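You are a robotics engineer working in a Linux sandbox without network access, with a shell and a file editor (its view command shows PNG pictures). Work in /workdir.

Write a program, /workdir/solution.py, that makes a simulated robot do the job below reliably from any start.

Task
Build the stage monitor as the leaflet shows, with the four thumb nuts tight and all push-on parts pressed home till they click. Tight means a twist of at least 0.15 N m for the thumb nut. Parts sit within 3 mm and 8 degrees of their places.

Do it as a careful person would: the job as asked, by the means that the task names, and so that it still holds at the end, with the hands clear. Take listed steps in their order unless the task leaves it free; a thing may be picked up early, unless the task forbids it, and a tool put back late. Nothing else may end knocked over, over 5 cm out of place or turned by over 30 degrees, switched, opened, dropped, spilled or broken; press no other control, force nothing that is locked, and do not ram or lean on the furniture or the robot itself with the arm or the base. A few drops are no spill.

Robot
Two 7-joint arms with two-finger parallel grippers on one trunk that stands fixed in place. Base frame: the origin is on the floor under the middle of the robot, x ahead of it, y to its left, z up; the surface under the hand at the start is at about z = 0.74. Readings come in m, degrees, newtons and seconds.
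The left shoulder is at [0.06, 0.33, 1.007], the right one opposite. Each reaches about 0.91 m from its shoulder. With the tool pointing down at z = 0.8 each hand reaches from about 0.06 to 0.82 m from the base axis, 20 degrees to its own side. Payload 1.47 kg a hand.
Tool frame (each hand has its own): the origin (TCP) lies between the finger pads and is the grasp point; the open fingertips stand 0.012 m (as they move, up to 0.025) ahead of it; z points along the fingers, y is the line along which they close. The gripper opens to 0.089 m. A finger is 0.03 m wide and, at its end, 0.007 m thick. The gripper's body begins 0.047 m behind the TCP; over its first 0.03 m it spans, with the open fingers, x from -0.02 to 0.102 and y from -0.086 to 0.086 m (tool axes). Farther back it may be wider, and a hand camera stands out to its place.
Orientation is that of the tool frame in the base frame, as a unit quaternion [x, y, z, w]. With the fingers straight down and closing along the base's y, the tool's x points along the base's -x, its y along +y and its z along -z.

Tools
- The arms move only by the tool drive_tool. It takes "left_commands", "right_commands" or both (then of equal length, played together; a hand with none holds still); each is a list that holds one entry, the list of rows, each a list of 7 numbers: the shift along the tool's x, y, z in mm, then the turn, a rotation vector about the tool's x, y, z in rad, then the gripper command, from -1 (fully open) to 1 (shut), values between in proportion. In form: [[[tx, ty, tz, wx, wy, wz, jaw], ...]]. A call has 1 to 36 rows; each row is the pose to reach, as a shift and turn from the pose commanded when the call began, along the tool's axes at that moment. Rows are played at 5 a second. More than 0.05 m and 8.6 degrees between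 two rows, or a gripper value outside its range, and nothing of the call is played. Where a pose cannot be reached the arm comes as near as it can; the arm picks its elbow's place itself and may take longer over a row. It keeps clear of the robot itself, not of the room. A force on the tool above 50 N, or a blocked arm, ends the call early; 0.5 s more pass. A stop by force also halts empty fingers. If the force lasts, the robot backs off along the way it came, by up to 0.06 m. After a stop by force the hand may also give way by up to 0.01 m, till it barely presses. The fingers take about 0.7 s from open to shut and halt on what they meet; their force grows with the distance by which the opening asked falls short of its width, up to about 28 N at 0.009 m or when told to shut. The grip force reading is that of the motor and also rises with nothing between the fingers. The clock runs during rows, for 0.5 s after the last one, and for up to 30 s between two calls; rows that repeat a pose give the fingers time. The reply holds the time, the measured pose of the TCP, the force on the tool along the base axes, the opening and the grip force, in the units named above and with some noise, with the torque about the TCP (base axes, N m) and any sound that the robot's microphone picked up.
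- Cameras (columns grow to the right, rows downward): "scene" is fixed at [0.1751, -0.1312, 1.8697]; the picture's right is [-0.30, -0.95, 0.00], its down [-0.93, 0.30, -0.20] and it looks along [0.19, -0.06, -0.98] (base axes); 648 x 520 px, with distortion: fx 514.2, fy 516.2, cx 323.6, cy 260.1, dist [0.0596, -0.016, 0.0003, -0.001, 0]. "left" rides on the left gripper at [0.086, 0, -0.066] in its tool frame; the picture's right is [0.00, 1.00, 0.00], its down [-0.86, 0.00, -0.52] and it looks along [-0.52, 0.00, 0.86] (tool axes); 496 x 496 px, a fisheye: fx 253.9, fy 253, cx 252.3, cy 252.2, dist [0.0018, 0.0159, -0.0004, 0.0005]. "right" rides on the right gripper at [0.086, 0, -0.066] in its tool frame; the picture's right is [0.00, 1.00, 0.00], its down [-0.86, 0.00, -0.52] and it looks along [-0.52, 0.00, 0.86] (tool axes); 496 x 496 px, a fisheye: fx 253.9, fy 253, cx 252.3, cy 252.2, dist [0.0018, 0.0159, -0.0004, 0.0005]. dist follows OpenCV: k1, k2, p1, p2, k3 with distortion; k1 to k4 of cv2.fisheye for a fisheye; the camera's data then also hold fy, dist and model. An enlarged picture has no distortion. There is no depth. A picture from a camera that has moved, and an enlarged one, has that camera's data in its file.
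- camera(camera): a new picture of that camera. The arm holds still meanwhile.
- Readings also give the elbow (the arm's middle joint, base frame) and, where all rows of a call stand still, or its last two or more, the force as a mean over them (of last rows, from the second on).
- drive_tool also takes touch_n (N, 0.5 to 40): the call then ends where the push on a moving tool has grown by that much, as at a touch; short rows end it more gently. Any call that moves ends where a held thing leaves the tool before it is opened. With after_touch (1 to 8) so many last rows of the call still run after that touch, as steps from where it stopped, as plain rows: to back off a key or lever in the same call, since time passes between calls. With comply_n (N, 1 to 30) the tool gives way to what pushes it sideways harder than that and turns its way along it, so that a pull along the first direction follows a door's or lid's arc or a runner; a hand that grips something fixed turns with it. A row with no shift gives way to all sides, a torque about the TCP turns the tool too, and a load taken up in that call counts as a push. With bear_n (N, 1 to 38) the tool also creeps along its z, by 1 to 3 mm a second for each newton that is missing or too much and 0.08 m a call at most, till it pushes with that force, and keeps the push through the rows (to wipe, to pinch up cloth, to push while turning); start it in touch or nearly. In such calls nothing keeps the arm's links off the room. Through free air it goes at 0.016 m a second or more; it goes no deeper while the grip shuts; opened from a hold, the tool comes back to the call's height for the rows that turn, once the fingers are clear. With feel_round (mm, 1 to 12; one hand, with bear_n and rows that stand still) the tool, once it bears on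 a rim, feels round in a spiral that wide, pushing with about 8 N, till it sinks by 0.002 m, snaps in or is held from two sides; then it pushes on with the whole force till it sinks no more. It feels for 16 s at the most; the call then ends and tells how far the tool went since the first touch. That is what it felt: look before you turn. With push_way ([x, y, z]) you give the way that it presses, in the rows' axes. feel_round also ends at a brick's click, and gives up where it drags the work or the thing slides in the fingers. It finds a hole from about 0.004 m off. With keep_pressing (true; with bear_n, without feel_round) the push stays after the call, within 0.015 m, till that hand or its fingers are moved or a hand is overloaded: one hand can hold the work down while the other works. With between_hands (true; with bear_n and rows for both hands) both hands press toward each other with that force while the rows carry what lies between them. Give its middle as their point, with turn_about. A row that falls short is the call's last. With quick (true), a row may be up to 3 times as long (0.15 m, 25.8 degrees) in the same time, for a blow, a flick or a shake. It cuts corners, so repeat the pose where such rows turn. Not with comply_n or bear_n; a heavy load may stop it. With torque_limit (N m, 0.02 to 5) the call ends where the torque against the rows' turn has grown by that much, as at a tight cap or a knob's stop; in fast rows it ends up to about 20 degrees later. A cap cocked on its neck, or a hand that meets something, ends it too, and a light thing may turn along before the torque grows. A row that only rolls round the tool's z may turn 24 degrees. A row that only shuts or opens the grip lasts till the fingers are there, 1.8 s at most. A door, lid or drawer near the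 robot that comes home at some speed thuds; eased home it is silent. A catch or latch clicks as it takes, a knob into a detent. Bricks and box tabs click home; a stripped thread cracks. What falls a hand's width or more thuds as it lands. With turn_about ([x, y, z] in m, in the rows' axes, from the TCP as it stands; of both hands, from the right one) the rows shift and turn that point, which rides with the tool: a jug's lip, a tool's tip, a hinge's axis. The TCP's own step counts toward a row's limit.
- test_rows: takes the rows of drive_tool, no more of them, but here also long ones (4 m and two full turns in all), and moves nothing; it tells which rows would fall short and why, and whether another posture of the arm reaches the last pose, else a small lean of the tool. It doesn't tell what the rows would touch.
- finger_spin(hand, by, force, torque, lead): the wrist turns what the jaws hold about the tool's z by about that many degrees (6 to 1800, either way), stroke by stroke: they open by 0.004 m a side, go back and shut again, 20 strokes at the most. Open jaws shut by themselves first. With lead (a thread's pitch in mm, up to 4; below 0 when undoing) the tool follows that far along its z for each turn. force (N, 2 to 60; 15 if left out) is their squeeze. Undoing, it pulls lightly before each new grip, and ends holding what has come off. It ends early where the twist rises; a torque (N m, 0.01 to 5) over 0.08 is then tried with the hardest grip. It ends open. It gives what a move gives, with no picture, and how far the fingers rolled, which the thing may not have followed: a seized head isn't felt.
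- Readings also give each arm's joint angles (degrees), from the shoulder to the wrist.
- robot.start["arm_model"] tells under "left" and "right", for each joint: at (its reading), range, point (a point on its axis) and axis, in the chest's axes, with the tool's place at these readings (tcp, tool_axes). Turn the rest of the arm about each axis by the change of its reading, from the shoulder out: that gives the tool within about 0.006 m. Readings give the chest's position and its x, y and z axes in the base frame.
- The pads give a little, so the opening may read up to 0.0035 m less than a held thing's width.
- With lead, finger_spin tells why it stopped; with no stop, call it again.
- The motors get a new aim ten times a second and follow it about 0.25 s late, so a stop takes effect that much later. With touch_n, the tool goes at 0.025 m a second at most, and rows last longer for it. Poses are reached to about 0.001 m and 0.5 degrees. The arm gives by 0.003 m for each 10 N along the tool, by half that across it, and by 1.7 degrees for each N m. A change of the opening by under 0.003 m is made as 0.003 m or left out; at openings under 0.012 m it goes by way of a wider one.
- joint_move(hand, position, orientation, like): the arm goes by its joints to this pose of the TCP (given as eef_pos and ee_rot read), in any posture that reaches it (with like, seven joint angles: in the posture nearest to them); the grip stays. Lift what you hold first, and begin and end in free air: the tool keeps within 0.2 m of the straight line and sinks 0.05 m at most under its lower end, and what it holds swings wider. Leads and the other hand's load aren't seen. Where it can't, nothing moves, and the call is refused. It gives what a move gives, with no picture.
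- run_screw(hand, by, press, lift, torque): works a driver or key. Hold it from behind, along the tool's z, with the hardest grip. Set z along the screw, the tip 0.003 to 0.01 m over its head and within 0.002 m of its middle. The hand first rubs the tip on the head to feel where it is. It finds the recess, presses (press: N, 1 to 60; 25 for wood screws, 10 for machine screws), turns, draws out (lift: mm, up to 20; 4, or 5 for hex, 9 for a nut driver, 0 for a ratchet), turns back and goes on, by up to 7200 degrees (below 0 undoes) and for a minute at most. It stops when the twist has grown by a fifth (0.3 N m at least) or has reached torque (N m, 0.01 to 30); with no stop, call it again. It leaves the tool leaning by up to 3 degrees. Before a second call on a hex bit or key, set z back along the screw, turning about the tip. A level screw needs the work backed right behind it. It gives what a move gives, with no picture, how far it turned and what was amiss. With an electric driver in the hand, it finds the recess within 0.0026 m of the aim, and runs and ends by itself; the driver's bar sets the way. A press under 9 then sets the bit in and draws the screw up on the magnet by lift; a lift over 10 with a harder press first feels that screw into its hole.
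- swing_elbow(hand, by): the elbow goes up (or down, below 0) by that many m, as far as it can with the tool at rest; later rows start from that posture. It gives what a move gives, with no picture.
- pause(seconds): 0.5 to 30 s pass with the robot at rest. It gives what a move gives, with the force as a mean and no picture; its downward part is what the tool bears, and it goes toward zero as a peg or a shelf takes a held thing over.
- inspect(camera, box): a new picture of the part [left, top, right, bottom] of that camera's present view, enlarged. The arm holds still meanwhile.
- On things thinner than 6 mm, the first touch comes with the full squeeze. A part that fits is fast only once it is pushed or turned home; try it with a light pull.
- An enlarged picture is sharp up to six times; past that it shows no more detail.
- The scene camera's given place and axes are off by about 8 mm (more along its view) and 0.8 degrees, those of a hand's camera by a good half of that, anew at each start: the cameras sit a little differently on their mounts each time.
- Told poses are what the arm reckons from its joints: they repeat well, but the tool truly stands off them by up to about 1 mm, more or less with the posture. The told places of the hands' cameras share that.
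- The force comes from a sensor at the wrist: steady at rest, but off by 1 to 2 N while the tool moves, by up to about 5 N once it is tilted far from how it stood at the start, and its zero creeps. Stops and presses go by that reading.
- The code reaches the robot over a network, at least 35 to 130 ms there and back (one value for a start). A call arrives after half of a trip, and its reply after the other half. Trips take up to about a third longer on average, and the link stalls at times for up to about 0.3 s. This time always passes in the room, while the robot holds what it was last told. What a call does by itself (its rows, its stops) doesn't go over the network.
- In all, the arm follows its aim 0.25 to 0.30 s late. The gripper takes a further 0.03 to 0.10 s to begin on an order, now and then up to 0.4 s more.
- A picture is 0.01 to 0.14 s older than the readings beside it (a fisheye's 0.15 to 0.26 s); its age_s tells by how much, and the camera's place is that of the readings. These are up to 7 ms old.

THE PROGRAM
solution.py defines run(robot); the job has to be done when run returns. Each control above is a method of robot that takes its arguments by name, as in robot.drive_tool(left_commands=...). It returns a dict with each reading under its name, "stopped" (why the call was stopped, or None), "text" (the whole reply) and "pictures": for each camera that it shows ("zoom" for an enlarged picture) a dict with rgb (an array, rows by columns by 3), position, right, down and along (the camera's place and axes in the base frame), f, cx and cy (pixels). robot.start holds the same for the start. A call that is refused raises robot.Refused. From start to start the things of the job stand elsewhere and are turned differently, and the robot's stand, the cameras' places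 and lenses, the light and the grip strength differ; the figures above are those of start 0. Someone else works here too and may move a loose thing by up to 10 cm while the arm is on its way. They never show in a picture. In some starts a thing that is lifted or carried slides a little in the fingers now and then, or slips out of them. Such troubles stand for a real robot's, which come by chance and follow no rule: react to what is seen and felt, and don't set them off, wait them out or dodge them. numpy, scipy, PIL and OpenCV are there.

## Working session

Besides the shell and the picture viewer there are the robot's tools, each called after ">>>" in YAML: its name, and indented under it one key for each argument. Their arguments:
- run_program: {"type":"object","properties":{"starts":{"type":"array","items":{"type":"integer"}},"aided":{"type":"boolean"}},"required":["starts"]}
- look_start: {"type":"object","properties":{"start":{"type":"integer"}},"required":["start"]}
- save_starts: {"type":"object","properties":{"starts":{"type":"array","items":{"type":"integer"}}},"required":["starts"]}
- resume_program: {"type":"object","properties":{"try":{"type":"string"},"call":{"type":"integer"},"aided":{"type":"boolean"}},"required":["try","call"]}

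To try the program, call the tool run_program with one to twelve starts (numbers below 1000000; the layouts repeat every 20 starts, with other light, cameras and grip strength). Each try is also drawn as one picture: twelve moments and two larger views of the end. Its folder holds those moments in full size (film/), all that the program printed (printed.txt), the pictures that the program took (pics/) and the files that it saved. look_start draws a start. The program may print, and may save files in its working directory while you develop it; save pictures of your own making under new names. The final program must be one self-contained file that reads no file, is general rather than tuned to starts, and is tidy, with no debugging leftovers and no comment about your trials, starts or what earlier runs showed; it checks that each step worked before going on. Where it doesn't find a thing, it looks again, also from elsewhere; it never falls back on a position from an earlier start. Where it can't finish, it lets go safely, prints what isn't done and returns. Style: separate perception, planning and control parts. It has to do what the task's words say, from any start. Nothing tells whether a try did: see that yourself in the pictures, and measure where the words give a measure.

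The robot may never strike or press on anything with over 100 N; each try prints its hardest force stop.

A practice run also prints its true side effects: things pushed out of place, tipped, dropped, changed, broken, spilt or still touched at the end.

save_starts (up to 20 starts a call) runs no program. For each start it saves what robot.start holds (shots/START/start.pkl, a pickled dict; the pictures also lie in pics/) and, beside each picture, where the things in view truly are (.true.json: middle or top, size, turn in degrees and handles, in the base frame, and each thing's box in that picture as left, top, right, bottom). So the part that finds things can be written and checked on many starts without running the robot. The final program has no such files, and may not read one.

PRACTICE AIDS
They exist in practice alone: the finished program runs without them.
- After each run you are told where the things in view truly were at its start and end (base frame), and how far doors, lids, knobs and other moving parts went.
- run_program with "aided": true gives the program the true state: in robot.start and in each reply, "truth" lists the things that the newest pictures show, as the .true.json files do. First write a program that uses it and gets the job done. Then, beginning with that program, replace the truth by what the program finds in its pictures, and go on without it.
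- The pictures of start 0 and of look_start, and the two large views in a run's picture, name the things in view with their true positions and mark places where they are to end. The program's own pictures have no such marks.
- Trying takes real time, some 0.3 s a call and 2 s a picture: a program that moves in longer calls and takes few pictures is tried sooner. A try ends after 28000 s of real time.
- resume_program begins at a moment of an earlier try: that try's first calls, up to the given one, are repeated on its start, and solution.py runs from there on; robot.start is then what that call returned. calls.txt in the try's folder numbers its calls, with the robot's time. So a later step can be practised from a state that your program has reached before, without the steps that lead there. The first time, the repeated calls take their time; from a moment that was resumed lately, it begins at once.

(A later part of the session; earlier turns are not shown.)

View /tmp/m.png

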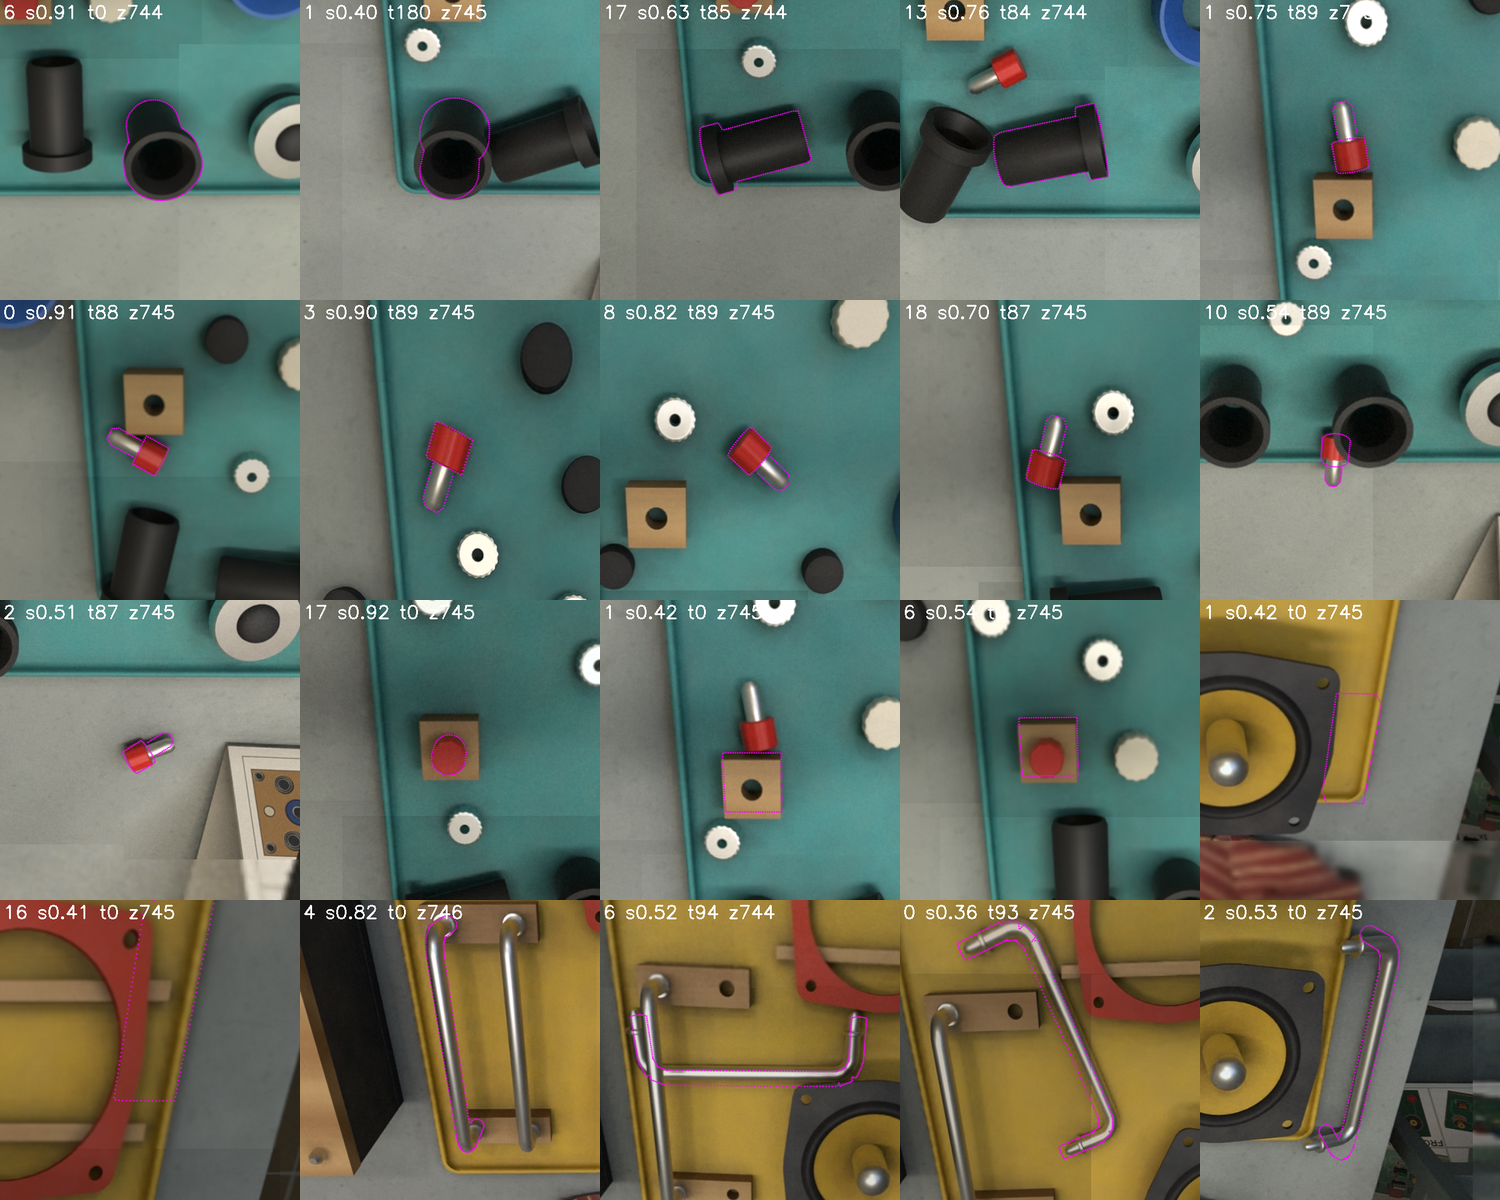

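```bash
cd /workdir && ls -la . src dev runs | head -100 && cat src/a_geometry.py src/b_things.py
```

```text
.:
total 64
drwxr-xr-x  8 agent agent  4096 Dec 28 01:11 .
drwxr-xr-x 22 root  root   4096 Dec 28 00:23 ..
drwxr-xr-x  2 agent agent  4096 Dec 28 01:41 dev
drwxr-xr-x  2 agent agent  4096 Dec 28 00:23 pics
drwxr-xr-x 30 agent agent  4096 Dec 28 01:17 runs
drwxr-xr-x 22 agent agent  4096 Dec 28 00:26 shots
-rw-r--r--  1 agent agent 32494 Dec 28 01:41 solution.py
drwxr-xr-x  2 agent agent  4096 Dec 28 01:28 src
drwxr-xr-x  3 agent agent  4096 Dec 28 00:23 start0

dev:
total 132
drwxr-xr-x 2 agent agent  4096 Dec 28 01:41 .
drwxr-xr-x 8 agent agent  4096 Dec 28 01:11 ..
-rw-r--r-- 1 agent agent  2645 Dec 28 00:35 ba.py
-rw-r--r-- 1 agent agent  5779 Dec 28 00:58 base.py
-rwxr-xr-x 1 agent agent   227 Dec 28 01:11 build.sh
-rw-r--r-- 1 agent agent 12053 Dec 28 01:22 cal.pkl
-rw-r--r-- 1 agent agent  1079 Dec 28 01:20 data.py
-rw-r--r-- 1 agent agent   661 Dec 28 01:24 draw.py
-rw-r--r-- 1 agent agent  2810 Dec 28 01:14 exp_collect.py
-rw-r--r-- 1 agent agent  1572 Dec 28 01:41 fake.py
-rw-r--r-- 1 agent agent   726 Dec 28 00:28 mont.py
-rw-r--r-- 1 agent agent   275 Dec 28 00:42 showlog.sh
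-rw-r--r-- 1 agent agent 30165 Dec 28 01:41 sol.py
-rw-r--r-- 1 agent agent   877 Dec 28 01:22 t_cal.py
-rw-r--r-- 1 agent agent  3504 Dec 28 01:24 t_dims.py
-rw-r--r-- 1 agent agent  3693 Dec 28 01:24 t_dims2.py
-rw-r--r-- 1 agent agent  1295 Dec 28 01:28 t_match.py
-rw-r--r-- 1 agent agent   289 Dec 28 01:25 t_mos.py
-rw-r--r-- 1 agent agent   860 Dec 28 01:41 t_show.py
-rw-r--r-- 1 agent agent  1965 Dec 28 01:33 t_ver.py
-rw-r--r-- 1 agent agent  4467 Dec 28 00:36 vis.py
-rw-r--r-- 1 agent agent  2329 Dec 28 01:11 wrap.py

runs:
total 120
drwxr-xr-x 30 agent agent 4096 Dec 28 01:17 .
drwxr-xr-x  8 agent agent 4096 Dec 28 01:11 ..
drwxr-xr-x  4 agent agent 4096 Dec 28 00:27 002_start5
drwxr-xr-x  4 agent agent 4096 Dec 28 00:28 003_start5
drwxr-xr-x  4 agent agent 4096 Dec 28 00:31 004_start12
drwxr-xr-x  4 agent agent 4096 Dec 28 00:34 005_start12
drwxr-xr-x  4 agent agent 4096 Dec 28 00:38 006_start12
drwxr-xr-x  4 agent agent 4096 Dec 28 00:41 007_start12
drwxr-xr-x  4 agent agent 4096 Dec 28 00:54 008_start12
drwxr-xr-x  4 agent agent 4096 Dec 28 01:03 009_start12
drwxr-xr-x  4 agent agent 4096 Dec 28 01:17 011_start0
drwxr-xr-x  4 agent agent 4096 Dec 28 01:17 011_start1
drwxr-xr-x  4 agent agent 4096 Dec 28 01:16 011_start10
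drwxr-xr-x  4 agent agent 4096 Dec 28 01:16 011_start11
drwxr-xr-x  4 agent agent 4096 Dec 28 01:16 011_start2
drwxr-xr-x  4 agent agent 4096 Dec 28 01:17 011_start3
drwxr-xr-x  4 agent agent 4096 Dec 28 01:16 011_start4
drwxr-xr-x  4 agent agent 4096 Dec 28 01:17 011_start5
drwxr-xr-x  4 agent agent 4096 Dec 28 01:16 011_start6
drwxr-xr-x  4 agent agent 4096 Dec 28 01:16 011_start7
drwxr-xr-x  4 agent agent 4096 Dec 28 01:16 011_start8
drwxr-xr-x  4 agent agent 4096 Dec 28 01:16 011_start9
drwxr-xr-x  4 agent agent 4096 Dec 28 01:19 012_start12
drwxr-xr-x  4 agent agent 4096 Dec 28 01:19 012_start13
drwxr-xr-x  4 agent agent 4096 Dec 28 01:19 012_start14
drwxr-xr-x  4 agent agent 4096 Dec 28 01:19 012_start15
drwxr-xr-x  4 agent agent 4096 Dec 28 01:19 012_start16
drwxr-xr-x  4 agent agent 4096 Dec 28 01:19 012_start17
drwxr-xr-x  4 agent agent 4096 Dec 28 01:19 012_start18
drwxr-xr-x  4 agent agent 4096 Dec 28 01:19 012_start19

src:
total 48
drwxr-xr-x 2 agent agent 4096 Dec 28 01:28 .
drwxr-xr-x 8 agent agent 4096 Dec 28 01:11 ..
-rw-r--r-- 1 agent agent 2906 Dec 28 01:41 a_geometry.py
-rw-r--r-- 1 agent agent 9673 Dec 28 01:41 b_things.py
-rw-r--r-- 1 agent agent 9846 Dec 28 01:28 c1_view.py
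-rw-r--r-- 1 agent agent 5177 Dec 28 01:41 c2_find.py
-rw-r--r-- 1 agent agent 2563 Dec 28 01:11 d_kin.py
"""Builds the stage monitor of the leaflet with a two-armed robot.

Sections: geometry, the things of the job, perception, planning, control, the job.
Lengths are in metres and angles in degrees unless a name or a factor says otherwise.
"""
import itertools
from dataclasses import dataclass
from functools import cached_property

import cv2
import numpy as np
from scipy import ndimage
from scipy.spatial.transform import Rotation

# ======================================================================================
# Geometry
# ======================================================================================

MM = 1e-3
UP = np.array([0.0, 0.0, 1.0])


def unit(vectors):
    vectors = np.asarray(vectors, float)
    return vectors / np.maximum(np.linalg.norm(vectors, axis=-1, keepdims=True), 1e-12)


def turn(rotvec):
    """Rotation matrix of a rotation vector in radians."""
    return cv2.Rodrigues(np.asarray(rotvec, float))[0]


def turn_z(angle):
    return turn(UP * np.radians(angle))


def turn_onto(a, b):
    """The shortest rotation that takes the direction a to the direction b."""
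    axis = np.cross(a, b)
    if np.linalg.norm(axis) < 1e-9:
        axis = np.cross(a, np.roll(a, 1) + [0.3, -0.2, 0.1])
    return turn(unit(axis) * np.radians(angle_between(a, b)))


def angle_between(a, b):
    return np.degrees(np.arccos(np.clip(unit(a) @ unit(b), -1, 1)))


def bearing(vector):
    return np.degrees(np.arctan2(vector[1], vector[0]))


def wrap(angle):
    return (angle + 180) % 360 - 180


def facing(heading, tilt=0.0, roll=0.0):
    """Tool axes with the fingers down and the camera's side toward the heading.

    A positive tilt raises the camera's side; roll leans the tool along its closing line.
    """
    down = turn_z(heading) @ np.diag([1.0, -1.0, -1.0])
    return down @ Rotation.from_euler("yx", [tilt, roll], degrees=True).as_matrix()


class Pose:
    """A place and axes; calling it maps points from its own frame to the outer one."""

    def __init__(self, p=(0, 0, 0), R=np.eye(3)):
        self.p, self.R = np.array(p, float), np.array(R, float)

    def __call__(self, points):
        return np.asarray(points) @ self.R.T + self.p

    def __matmul__(self, other):
        return Pose(self(other.p), self.R @ other.R)

    def local(self, points):
        return (np.asarray(points) - self.p) @ self.R

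    def inverse(self):
        return Pose(-self.p @ self.R, self.R.T)

    def shifted(self, shift):
        return Pose(self.p + shift, self.R)

    def at_height(self, z):
        return Pose([self.p[0], self.p[1], z], self.R)

    def nudged(self, twist):
        """Shifted by twist[:3] and turned by twist[3:], both along its own axes."""
        return self @ Pose(twist[:3], turn(twist[3:6]))

    @property
    def axis(self):
        return self.R[:, 2]

    @property
    def heading(self):
        return bearing(self.R[:, 0])


# ======================================================================================
# The things of the job
# ======================================================================================

TABLE = 0.74
CABINET_TOP = TABLE + 0.1
TRAY_FLOOR = TABLE + 0.005
WOOD = np.array([195.0, 155.0, 105.0])  # pictures are balanced so that the baffle has this colour


@dataclass(frozen=True)
class Tone:
    """Turns colours into a number that is high on one material; 0.1 is a faint step."""
    measure: object
    least: float = -9.0  # the material never reads lower than this

    def __neg__(self):
        return Tone(lambda rgb: -self.measure(rgb))


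def hue(weights, least):
    """A tone that does not depend on brightness."""
    return Tone(lambda rgb: rgb @ np.float32(weights) / (rgb.sum(-1) + 30), least)


DARK = Tone(lambda rgb: -np.log(rgb.max(-1) + 15) / 2, -2.42)
PALE = Tone(lambda rgb: np.log(rgb.min(-1) + 15) / 2, 2.2)
WOODY = Tone(lambda rgb: rgb @ np.float32([1, 0, -0.5]) / 120, 0.2)
TAN = hue((2.5, -2, -0.5), 0.1)
BLUE = hue((0, -1.5, 1.5), 0.1)
RED = hue((1.3, -1.6, 0.3), 0.15)
YELLOW = hue((0.5, 1, -1.5), 0.2)
TEAL = hue((-1.6, 0.8, 0.8), 0.08)


# Shapes are convex pieces, each given by its corners; their arguments are in millimetres.
def ring(radius, z, x=0, y=0, count=48):
    a = np.linspace(0, 2 * np.pi, count, endpoint=False)
    return np.c_[x + radius * np.cos(a), y + radius * np.sin(a), np.full(count, z)] * MM


def drum(*profile, x=0, y=0):
    """A body of revolution through (radius, height) pairs."""
    return np.vstack([ring(radius, z, x, y) for radius, z in profile])


def block(xs, ys, zs):
    return np.array(list(itertools.product(xs, ys, zs))) * MM


def rod(start, end, radius):
    circle = ring(radius, 0, count=16) @ turn_onto(UP, np.subtract(end, start)).T
    return np.vstack([circle + np.array(point) * MM for point in (start, end)])


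def lugged_plate(*heights):
    """The outline that gasket and woofer share."""
    return np.vstack([ring(radius, z, x, y) for z in heights
                      for x, y, radius in [(0, 0, 58), *((x, y, 9) for x, y in LUGS)]])


def bent_bar():
    bend = [(60 + 12 * np.cos(a), 0, 29 + 12 * np.sin(a)) for a in np.linspace(0, np.pi / 2, 3)]
    path = [(72, 0, 1), *bend]
    path += [(-x, y, z) for x, y, z in path[::-1]]
    return [rod(start, end, 5) for start, end in zip(path, path[1:])]


@dataclass
class Patch:
    """Convex pieces whose joint outline shows in a tone or, with None, in any contrast."""
    tone: Tone
    pieces: list
    behind: list = ()  # pieces that may hide some of that outline


@dataclass(eq=False)
class Kind:
    """A kind of thing, in its own frame: the origin under its middle, z up as it is fitted."""
    name: str
    patches: list
    solid: list
    count: int = 1
    grain: float = 1.3 * MM  # the pixel size at which it is searched for
    symmetry: float = 0  # the turn about z that leaves it alike; 0 for a round thing
    rests: tuple = (0,)  # the tilts about x at which it comes to rest
    holds: list = ()  # where the pads may close: (point in mm, direction of the gripped rod)
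    width: float = 0  # of what the pads close on
    depth: float = 4.5 * MM  # how far the fingertips reach past the hold
    seats: list = ()  # on the cabinet, in mm
    entry: float = 0  # how far above its seat it begins to engage
    clicks: bool = False

    @cached_property
    def corners(self):
        return np.vstack(self.solid)

    @cached_property
    def middle(self):
        return (self.corners.min(0) + self.corners.max(0)) / 2

    @cached_property
    def size(self):
        return np.linalg.norm(self.corners - self.middle, axis=1).max()


@dataclass(eq=False)
class Thing:
    kind: Kind
    pose: Pose
    support: float = 1.0  # the share of its outline that the pictures bear out

    @property
    def middle(self):
        return self.pose(self.kind.middle)

    @property
    def tilt(self):
        return angle_between(self.pose.axis, UP)


LUGS = [(-45, -45), (45, 45), (-45, 45), (45, -45)]
STUDS = [(x, y + 62) for x, y in LUGS]
CORNER_PINS = [(-79, -134), (79, -134), (79, 134), (-79, 134)]
HOLES = [(0, 62, 49), (0, -60, 20.5), (-62, -82, 16.2), (62, -82, 16.2), (-66, -14, 5.2),
         (-72, 39, 4.2), (-72, 85, 4.2), (72, 39, 4.2), (72, 85, 4.2)]

CABINET = Kind(
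    "cabinet", grain=4 * MM, symmetry=360,
    patches=[Patch(WOODY, [block((-95, 95), (-150, 150), (0,))]),
             *(Patch(-WOODY, [ring(r, 0, x, y)]) for x, y, r in HOLES)],
    solid=[block((-95, 95), (-150, 150), (-100, 0)), drum((3, 0), (3, 12.5), y=-124),
           *(drum((2.5, 0), (2.5, 17), x=x, y=y) for x, y in STUDS),
           *(drum((4, 0), (4, 8.5), x=x, y=y) for x, y in CORNER_PINS)])


def tray(name, tone):
    return Kind(name, [Patch(tone, [block((-160, 160), (-125, 125), (0, 11))])],
                [block((-160, 160), (-125, 125), (0, 5)),
                 *(block((-160, 160), (y * 120, y * 125), (0, 12)) for y in (-1, 1)),
                 *(block((x * 155, x * 160), (-125, 125), (0, 12)) for x in (-1, 1))],
                grain=4 * MM, symmetry=180)


TRAYS = [tray("teal tray", TEAL), tray("yellow tray", YELLOW)]
FUSE_BLOCK = Kind("fuse block", [Patch(TAN, [block((-15, 15), (-15, 15), (19,))])],
                  [block((-15, 15), (-15, 15), (0, 19))], symmetry=90)
BAR_STAND = Kind("bar stand", [Patch(TAN, [block((-12, 12), (-36, 36), (0, 14))])],
                 [block((-12, 12), (-36, 36), (0, 14))], count=2, grain=2 * MM, symmetry=180)

TUBE_SOLID = [drum((15, 0), (16, 3), (16, 49)), drum((21, 48.5), (21, 58.5))]
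TUBE = Kind(
    "port tube", [Patch(DARK, TUBE_SOLID)], TUBE_SOLID, count=2, grain=2.5 * MM,
    rests=(0, 84, 180), holds=[((0, 0, 53.5), UP)], width=42 * MM,
    seats=[(-62, -82, -48.5), (62, -82, -48.5)], entry=48.5 * MM)

GASKET = Kind(
    "gasket",
    [Patch(RED, [lugged_plate(0, 5)]), Patch(-RED, [ring(48, 5)]),
     *(Patch(None, [ring(3.3, 5, x, y)]) for x, y in LUGS)],
    [lugged_plate(0, 5)], grain=2.5 * MM, symmetry=90,
    holds=[((51.5 * x, 51.5 * y, 2.5), (y, x, 0)) for x, y in ((1, 0), (-1, 0), (0, 1), (0, -1))],
    width=11 * MM, depth=4 * MM, seats=[(0, 62, 0)], entry=17 * MM)

WOOFER_PLUG = drum((11, 45), (11, 64), (8, 71), (2, 74))
WOOFER = Kind(
    "woofer",
    [Patch(DARK, [lugged_plate(47, 50)]), Patch(YELLOW, [ring(38.2, 49.7)], [WOOFER_PLUG]),
     *(Patch(None, [ring(3.3, 50, x, y)], [WOOFER_PLUG]) for x, y in LUGS)],
    [lugged_plate(46, 50), drum((30, 0), (46, 46)), WOOFER_PLUG], grain=2.5 * MM, symmetry=90,
    holds=[((0, 0, 58), UP)], width=22 * MM, depth=6 * MM, seats=[(0, 62, -41)], entry=41 * MM)

NUT_SOLID = [drum((10, 0), (10, 10.8), (9.5, 11.7))]
NUT = Kind(
    "thumb nut",
    [Patch(None, [ring(9.6, 11.7)]), Patch(None, [ring(2.7, 11.7)]), Patch(None, NUT_SOLID)],
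    NUT_SOLID, count=4, grain=1.1 * MM, holds=[((0, 0, 7.5), UP)], width=21 * MM, depth=4 * MM,
    seats=[(x, y, 8.5) for x, y in STUDS], entry=8.5 * MM)

TWEETER_FLANGE = drum((25, 17.5), (25, 28), (23.7, 29.7))
TWEETER = Kind(
    "tweeter",
    [Patch(None, [ring(23.7, 29.7)]),
     Patch(DARK, [drum((12, 29.7), (10.4, 32.2), (6, 35), (0.5, 36))]),
     Patch(DARK, [drum((18.5, 0), (18.5, 17.5))], [TWEETER_FLANGE * (1.04, 1.04, 1)])],
    [drum((19, 0), (19, 17.5)), TWEETER_FLANGE], grain=1.8 * MM,
    holds=[((0, 0, 24), UP)], width=50 * MM, depth=5 * MM, seats=[(0, -60, -19)], entry=19 * MM)

HORN_SOLID = [drum((28.8, 0), (29, 24.2))]
HORN = Kind(
    "horn", [Patch(BLUE, HORN_SOLID)], HORN_SOLID, grain=2 * MM, holds=[((0, 0, 16), UP)],
    width=58 * MM, depth=7 * MM, seats=[(0, -60, 0)], entry=16 * MM, clicks=True)

BAR = Kind(
    "guard bar", [Patch(None, bent_bar())], bent_bar(), count=2, grain=2.2 * MM, symmetry=180,
    rests=(0, 94, -94), holds=[((0, 0, 41), (1, 0, 0))], width=10 * MM, depth=7 * MM,
    seats=[(0, 39, -11), (0, 85, -11)], entry=11 * MM, clicks=True)

FUSE_CAP, FUSE_STEM = drum((8.5, 18.2), (8.5, 32)), drum((3, 0), (5, 3), (5, 18.2))
FUSE = Kind(
    "fuse", [Patch(RED, [FUSE_CAP]), Patch(None, [FUSE_STEM], [drum((9.5, 17.2), (9.5, 32))])],
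    [FUSE_CAP, FUSE_STEM], rests=(0, 88), holds=[((0, 0, 25), UP)], width=17 * MM,
    seats=[(-66, -14, -18)], entry=18 * MM, clicks=True)

KNOB_SOLID = [drum((11.5, 0), (11.5, 16.3))]
KNOB = Kind(
    "level knob", [Patch(PALE, [ring(11.4, 16.3)]), Patch(None, KNOB_SOLID)], KNOB_SOLID,
    holds=[((0, 0, 10), UP)], width=23 * MM, depth=5 * MM, seats=[(0, -124, 2)],
    entry=10.5 * MM, clicks=True)

BUMPER_SOLID = [drum((11.1, 0), (11, 8.5), (10.7, 13.3))]
BUMPER = Kind(
    "bumper", [Patch(DARK, BUMPER_SOLID)], BUMPER_SOLID, count=4, holds=[((0, 0, 8), UP)],
    width=22 * MM, seats=[(x, y, 0) for x, y in CORNER_PINS], entry=8.5 * MM, clicks=True)

LEAFLET_ORDER = [TUBE, GASKET, WOOFER, NUT, TWEETER, HORN, BAR, FUSE, KNOB, BUMPER]

FULL_GAP = 0.0889
CAMERA_MOUNT = Pose((0.0864, 0, -0.066),
                    np.transpose([(0, 1, 0), (-0.8559, 0, -0.5171), (-0.5171, 0, 0.8559)]))


def fingertip(gap):
    """How far the fingertips stand ahead of the TCP; they swing on 55 mm links."""
    return np.sqrt(0.055 ** 2 - (gap / 2 - 0.009) ** 2) - 0.03


def finger_pieces(gap):
    """Convex pieces that cover both fingers, in the tool's frame."""
    y, z = gap / 2 / MM, fingertip(gap) / MM
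    pad = np.vstack([block((-15, 15), (y, y + 7), (z,)), block((-15, 15), (y, y + 13), (z - 45,))])
    links = np.vstack([block((-17, 17), (y + 3, y + 28), (z - 38,)),
                       block((-19, 19), (12, max(y + 28, 52)), (-50,))])
    return [piece * (1, side, 1) for piece in (pad, links) for side in (1, -1)]
```

```bash
cd /workdir && cat src/c1_view.py src/c2_find.py src/d_kin.py
```

```text
# ======================================================================================
# Perception
# ======================================================================================

class View:
    """One picture of a hand's camera, with the lens and the fingers that show in it."""

    def __init__(self, picture, gap, mount=np.zeros(6), gains=np.ones(3)):
        axes = np.transpose([picture["right"], picture["down"], picture["along"]])
        told = Pose(picture["position"], Rotation.from_matrix(axes).as_matrix())
        self.tool = told @ CAMERA_MOUNT.inverse()
        self.camera = told.nudged(mount)
        self.gap, self.gains, self.rgb = gap, np.float32(gains), picture["rgb"]
        self.focal = np.array([picture["f"], picture.get("fy", picture["f"])])
        self.centre = np.array([picture["cx"], picture["cy"]])
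        self.fisheye = picture["dist"] if picture.get("model") == "fisheye" else None

    def pixels(self, points):
        """Where points given in the camera's frame appear."""
        if self.fisheye is None:
            return points[..., :2] / np.maximum(points[..., 2:], 1e-6) * self.focal + self.centre
        radius = np.maximum(np.hypot(points[..., 0], points[..., 1]), 1e-9)
        angle = np.arctan2(radius, points[..., 2])
        bent = angle * np.polyval([*self.fisheye[::-1], 1], angle ** 2)
        return points[..., :2] * (bent / radius)[..., None] * self.focal + self.centre

    def project(self, points):
        return self.pixels(self.camera.local(points))

    def colours(self, pixels):
        """Balanced colours at a 2-D array of pixels."""
        return cv2.remap(self.rgb, np.float32(pixels), None, cv2.INTER_LINEAR) * self.gains

    def frames(self, pixels):
        """Which pixels lie in the picture."""
        inside = ((pixels > 1) & (pixels < np.array(self.rgb.shape[1::-1]) - 2)).all(-1)
        if self.fisheye is not None:
            inside &= np.linalg.norm((pixels - self.centre) / self.focal, axis=-1) < 1.05
        return inside

    def unhidden(self, points, margin=1.5 * MM):
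        """Which points, given in the camera's frame, are clear of the hand itself."""
        to_camera = self.camera.inverse() @ self.tool
        flat = points[..., :2] / np.maximum(points[..., 2:], 1e-6)
        clear = flat[..., 1] < 0.7
        for piece in map(to_camera, finger_pieces(self.gap)):
            clear &= beyond_hull(piece[:, :2] / piece[:, 2:], flat) > margin / 0.11
        return clear


def beyond_hull(corners, points):
    """About how far 2-D points lie outside the convex hull of corners; below 0 within it."""
    hull = corners[cv2.convexHull(np.float32(corners), returnPoints=False)[:, 0]]
    normals = unit(np.roll(hull, -1, 0) - hull) @ [[0, -1], [1, 0]]
    return (points @ normals.T - (hull * normals).sum(1)).max(-1)


def outline(pieces, eye, spacing, behind=()):
    """Points on the silhouette of convex pieces, and the outward direction at each."""
    middle = np.vstack(pieces).mean(0)
    sight = Pose(eye, turn_onto(UP, unit(middle - eye)))
    step = spacing / np.linalg.norm(middle - eye)

    def flatten(points):
        local = sight.local(points)
        return local[:, :2] / np.maximum(local[:, 2:], 1e-3)

    flats, found = [flatten(piece) for piece in (*pieces, *behind)], []
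    for piece, flat in zip(pieces, flats):
        order = cv2.convexHull(np.float32(flat), returnPoints=False)[:, 0]
        order = np.r_[order, order[0]]
        sides = np.diff(flat[order], axis=0)
        run = np.r_[0, np.cumsum(np.linalg.norm(sides, axis=1))]
        count = int(np.clip(run[-1] / step, 16, 120))
        at = (np.arange(count) + 0.5) * run[-1] / count
        points = np.transpose([np.interp(at, run, column) for column in piece[order].T])
        side = np.searchsorted(run, at) - 1
        normals = unit(sides[side]) @ [[0, -1], [1, 0]]
        outside = flatten(points) + normals * step * 0.4
        keep = np.ones(count, bool)
        for other in flats:
            if other is not flat:
                keep &= beyond_hull(other, outside) > 0
        outward = unit(np.cross(points - eye, np.diff(piece[order], axis=0)[side]))
        outward *= np.sign((outward * (normals @ sight.R.T[:2])).sum(1))[:, None]
        found.append(np.c_[points, outward][keep])
    found = np.vstack(found)
    return found[:, :3], found[:, 3:]


class Edges:
    """The edges that a view shows near the outlines of patches that stand at a given pose."""

    def __init__(self, view, patches, seen, reach):
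        self.view = view
        found = [self.search(patch, seen, reach) for patch in patches]
        self.points, self.normals, self.levels, self.found = map(np.concatenate, zip(*found))
        self.weights = np.concatenate([np.full(len(f[0]), 1 / (len(f[0]) + 30)) for f in found])

    def search(self, patch, seen, reach):
        view = self.view
        points, outward = outline(patch.pieces, seen.inverse().p, 1.2 * MM, patch.behind)
        here, outward = seen(points), outward @ seen.R.T
        pixels = view.pixels(here)
        across = (view.pixels(here + outward * 1e-4) - pixels) / 1e-4
        keep = view.frames(pixels) & view.unhidden(here)
        points, pixels, across = points[keep], pixels[keep], across[keep]
        if not len(points):
            return points, pixels, np.zeros(0), np.zeros(0, bool)
        along = view.pixels(here[keep] + np.cross(unit(here), outward)[keep] * 1e-4) - pixels
        normals = unit(along) @ [[0, -1], [1, 0]]
        normals /= (normals * across).sum(1)[:, None]
        pixel = 1 / np.median(np.linalg.norm(across, axis=1))
        step = max(0.6 * pixel, reach / 16)
        reach = max(reach, 2.5 * pixel)
        offsets = np.arange(-reach - 3 * step, reach + 3.5 * step, step)
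        probes = pixels[:, None] + offsets[:, None] * across[:, None]
        rgb = sum(view.colours(probes + k * unit(along)[:, None]) for k in (-1.5, 0, 1.5)) / 3
        rgb = ndimage.gaussian_filter1d(rgb, 1.3, axis=1, mode="nearest")
        if patch.tone:
            drop = -np.gradient(patch.tone.measure(rgb), axis=1) * 4
        else:
            drop = np.linalg.norm(np.gradient(np.log(rgb + 20), axis=1), axis=-1) * 2
        inner = drop[:, 1:-1]
        peaks = (inner >= drop[:, :-2]) & (inner > drop[:, 2:]) & (inner > 0.06)
        peaks &= view.frames(probes[:, 1:-1])
        merit = peaks * inner / (1 + (offsets[1:-1] / reach) ** 2 * 2)
        best, rows = merit.argmax(1) + 1, np.arange(len(points))
        before, top, after = (drop[rows, best + k] for k in (-1, 0, 1))
        shift = 0.5 * (before - after) / np.minimum(before - 2 * top + after, -1e-9)
        levels = (pixels * normals).sum(1) + offsets[best] + np.clip(shift, -1, 1) * step
        return points, normals, levels, peaks.any(1)

    def misses(self, seen):
        """How far each outline point lies outside its edge; a miss of 1 m where it has none."""
        pixels = self.view.pixels(seen(self.points))
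        return np.where(self.found, (pixels * self.normals).sum(1) - self.levels, 1.0)

    def support(self, seen):
        """The share of the visible outline that lies on an edge; small patches count more."""
        return (abs(self.misses(seen)) < 0.7 * MM) @ self.weights / max(self.weights.sum(), 0.3)


def fit_outlines(patches, views, place, spread, reach):
    """Finds the x for which place(view, x), a pose in the camera's frame, fits all views.

    spread holds how far each entry of x may be from 0. Gives x and, for each view, the
    share of the visible outline that lies on an edge.
    """
    spread = np.array(spread, float)
    x, moves = np.zeros(len(spread)), np.diag(spread)[spread > 0]
    reaches = [reach]
    while reaches[-1] > 1.3 * MM or len(reaches) < 3:
        reaches.append(max(reaches[-1] * 0.6, 1.2 * MM))
    for reach in reaches:
        edges = [Edges(view, patches, place(view, x), reach) for view in views]

        def misses(x):
            return np.concatenate([e.misses(place(e.view, x)) for e in edges])

        miss = misses(x)
        J = np.transpose([(misses(x + move * 1e-3) - miss) * 1e3 for move in moves])
        so_far, step = x[spread > 0] / spread[spread > 0], np.zeros(len(moves))
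        for scale in reach * np.array([1, 0.5, 0.3, 0.2, 0.2]):
            weights = (miss < 0.5) / (1 + ((miss + J @ step) / scale) ** 2) ** 2 / (5 * scale) ** 2
            step = -np.linalg.solve(J.T * weights @ J + np.eye(len(moves)),
                                    J.T * weights @ miss + so_far)
        x = x + step @ moves
    return x, np.array([e.support(place(e.view, x)) for e in edges])


def fit_pose(patches, views, guess, spread, reach):
    """The pose near the guess that fits the views; spread is in mm and degrees, own axes."""
    spread = np.r_[np.array(spread[:3]) * MM, np.radians(spread[3:])]
    x, support = fit_outlines(patches, views,
                              lambda view, x: view.camera.inverse() @ guess.nudged(x),
                              spread, reach)
    return guess.nudged(x), support


def calibrate(views, cabinet, spread):
    """The camera's offset on its mount, and the cabinet's pose, from views at several headings."""
    def place(view, x):
        return view.camera.nudged(x[:6]).inverse() @ cabinet.nudged(x[6:])

    spreads = [0.01] * 3 + [0.02] * 3 + [spread, spread, 0, 0, 0, spread * 10]
    x, support = fit_outlines(CABINET.patches, views, place, spreads, 14 * MM)
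    return x[:6], cabinet.nudged(x[6:]), support


def colour_gains(view, cabinet):
    """Channel gains that give the baffle its usual colour."""
    points = cabinet(block(np.arange(-85, 86, 5), np.arange(-40, 6, 5), (0,)))
    pixels = view.project(points[view.unhidden(view.camera.local(points), 0.005)])
    return WOOD / np.median(view.colours(pixels[None])[0], axis=0)


def plan_view(view, centre, half, grain):
    """The picture laid on the level plane through centre, and where it shows that plane."""
    count = int(np.ceil(half / grain))
    ticks = (np.arange(4 * count + 2) - 2 * count - 0.5) * grain / 2
    x, y = np.meshgrid(ticks, ticks)
    points = view.camera.local(centre + np.dstack([x, y, np.zeros_like(x)]))
    pixels = view.pixels(points)
    rgb = cv2.resize(view.colours(pixels), None, fx=0.5, fy=0.5, interpolation=cv2.INTER_AREA)
    return rgb, view.frames(pixels[::2, ::2]) & view.unhidden(points[::2, ::2], 5 * MM)


def edge_directions(rgb, tone):
    """Per pixel a complex number of size up to 1: the way out of the tone's material.

    Without a tone either side may be the brighter one, so the angle is doubled.
    """
    layers = np.log(rgb + 20) / 2 if tone is None else np.maximum(tone.measure(rgb), tone.least)
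    down, right = np.gradient(cv2.GaussianBlur(np.float32(layers), (0, 0), 1.1), axis=(0, 1))
    slope = -(right + 1j * down)
    if tone is None:
        squared = (slope ** 2).mean(-1)
        return squared / (abs(squared) + 0.012 ** 2)
    return slope / np.hypot(abs(slope), 0.02)


def resting_poses(kind, tilt, centre):
    """The kind at that tilt in every heading, its middle over centre and its foot level with it."""
    span = kind.symmetry or (0 if tilt % 180 == 0 else 360)
    count = int(np.ceil(np.radians(span) * kind.size / (2.4 * kind.grain))) or 1
    for yaw in np.arange(count) * span / count:
        R = turn_z(yaw) @ turn([np.radians(tilt), 0, 0])
        foot = 0 if kind is CABINET else (kind.corners @ R.T)[:, 2].min()
        yield Pose(centre - np.r_[(R @ kind.middle)[:2], foot], R)


def stencils(kind, pose, eye, plane, wing):
    """By tone, the edge directions that the kind would show in a plan view round plane."""
    def laid_flat(points):
        points = pose(points)
        flat = eye + (points - eye) * (plane[2] - eye[2]) / (points[:, 2:] - eye[2]) - plane
        return (flat[:, 0] + 1j * flat[:, 1]) / kind.grain

    drawn = {patch.tone: np.zeros((2 * wing + 1,) * 2, complex) for patch in kind.patches}
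    for patch in kind.patches:
        points, outward = outline(patch.pieces, pose.local(eye), kind.grain, patch.behind)
        at = laid_flat(points)
        along = laid_flat(points + np.cross(unit(points - pose.local(eye)), outward) * MM) - at
        cells = [np.clip(np.rint(v).astype(int) + wing, 0, 2 * wing) for v in (at.imag, at.real)]
        np.add.at(drawn[patch.tone], tuple(cells), (1j * along / abs(along)) ** (1 if patch.tone else 2))
    total = sum(abs(stencil).sum() for stencil in drawn.values())
    return {tone: stencil / total for tone, stencil in drawn.items()}


def two_layers(image):
    return np.float32(np.dstack([image.real, image.imag]))


def match(kind, view, centre, radius, least, tilts=None):
    """Guesses at the kind in the square round centre whose outlines score at least so much."""
    plane = centre + UP * max(kind.middle[2], 0)
    wing = int(1.5 * kind.size / kind.grain) + 2
    rgb, shown = plan_view(view, plane, radius + wing * kind.grain, kind.grain)
    main = kind.patches[0].tone
    if main and (shown & (main.measure(rgb) > main.least + 0.08)).sum() < 20:
        return []
    fields = {tone: two_layers(edge_directions(rgb, tone) * shown)
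              for tone in {patch.tone for patch in kind.patches}}
    guesses = []
    for tilt in kind.rests if tilts is None else tilts:
        poses = list(resting_poses(kind, tilt, centre))
        scores = np.array([
            sum(cv2.matchTemplate(fields[tone], two_layers(stencil), cv2.TM_CCORR)
                for tone, stencil in stencils(kind, pose, view.camera.p, plane, wing).items())
            for pose in poses])
        peaks = scores >= ndimage.maximum_filter(scores, (9, 7, 7), mode=("wrap", "nearest", "nearest"))
        for k, i, j in np.argwhere(peaks & (scores > least)):
            shift = (np.array([j, i]) - scores.shape[1] // 2) * kind.grain
            guesses.append(Thing(kind, poses[k].shifted([*shift, 0]), scores[k, i, j]))
    return sorted(guesses, key=lambda guess: -guess.support)


def refine(thing, views, reach, rise=4.0):
    """The thing fitted to the views; it may be some millimetres higher or lower than thought."""
    kind, middle = thing.kind, thing.middle
    lean = 0 if kind in (CABINET, FUSE_BLOCK, BAR_STAND, *TRAYS) else 0.02
    if 15 < thing.tilt < 165:
        lean = 0.15

    def moved(x):
        return Pose(middle + x[:3], turn(x[3:])) @ thing.pose.shifted(-middle)

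    x, support = fit_outlines(kind.patches, views, lambda view, x: view.camera.inverse() @ moved(x),
                              [0.01, 0.01, rise * MM, lean, lean, 0.15], reach)
    return Thing(kind, moved(x), support.min())


def identify(kind, view, centre, radius):
    """The best fit of the kind near centre in a close view, or None."""
    guesses = match(kind, view, centre, radius, 0.3)
    fits = [refine(guess, [view], 2.2 * kind.grain) for guess in guesses[:5]
            if guess.support > guesses[0].support - 0.15]
    return max(fits, key=lambda thing: thing.support, default=None)


class Kinematics:
    """The joint chain of one arm, to foresee which poses it reaches and in what posture."""

    def __init__(self, start, side):
        model = start["arm_model"][side]
        chest = Pose(start["chest position"], np.transpose(start["chest axes"]))
        self.mirror = 1 if side == "right" else -1
        self.rest, self.limits = np.array(model["at"]), np.array(model["range"])
        self.points, self.axes = chest(model["point"]), unit(model["axis"]) @ chest.R.T
        axes = Rotation.from_matrix(np.transpose(model["tool_axes"])).as_matrix()
        self.tool = chest @ Pose(model["tcp"], axes)

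    def forward(self, joints):
        """The tool's pose, and a point and the direction of each joint's axis."""
        link, points, axes = Pose(), [], []
        for point, axis, angle in zip(self.points, self.axes, np.radians(joints - self.rest)):
            points.append(link(point))
            axes.append(link.R @ axis)
            R = turn(axis * angle)
            link = link @ Pose(point - R @ point, R)
        return link @ self.tool, np.array(points), np.array(axes)

    def solve(self, pose, swivel):
        """Joint angles for the pose with the upper arm rolled by the swivel, or None."""
        azimuth = bearing(pose((0, 0, -0.2)) - self.points[0])
        joints = np.array([self.mirror * azimuth - swivel, 0, swivel, 110, 0, 70,
                           wrap(self.mirror * (azimuth - pose.heading))], float)
        free = [0, 1, 3, 4, 5, 6]
        for _ in range(40):
            tool, points, axes = self.forward(joints)
            twist = Rotation.from_matrix(pose.R @ tool.R.T).as_rotvec()
            error = np.r_[pose.p - tool.p, 0.3 * twist]
            if np.linalg.norm(error) < 1e-4:
                return wrap(joints)
            J = np.r_[np.cross(axes, tool.p - points).T, 0.3 * axes.T][:, free]
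            step = np.degrees(J.T @ np.linalg.solve(J @ J.T + 1e-4 * np.eye(6), error))
            joints[free] += step * min(1, 25 / abs(step).max())
        return None

    def margin(self, joints):
        """How far the joint nearest to its limit is from it."""
        return np.minimum(joints - self.limits[:, 0], self.limits[:, 1] - joints).min()

    def posture(self, pose):
        """The posture with the elbow most nearly upright that reaches the pose, or None."""
        for swivel in (0, -15, 15, -30, 30, -45, 45):
            joints = self.solve(pose, swivel)
            if joints is not None and self.margin(joints) > 8:
                return joints
        return None
```

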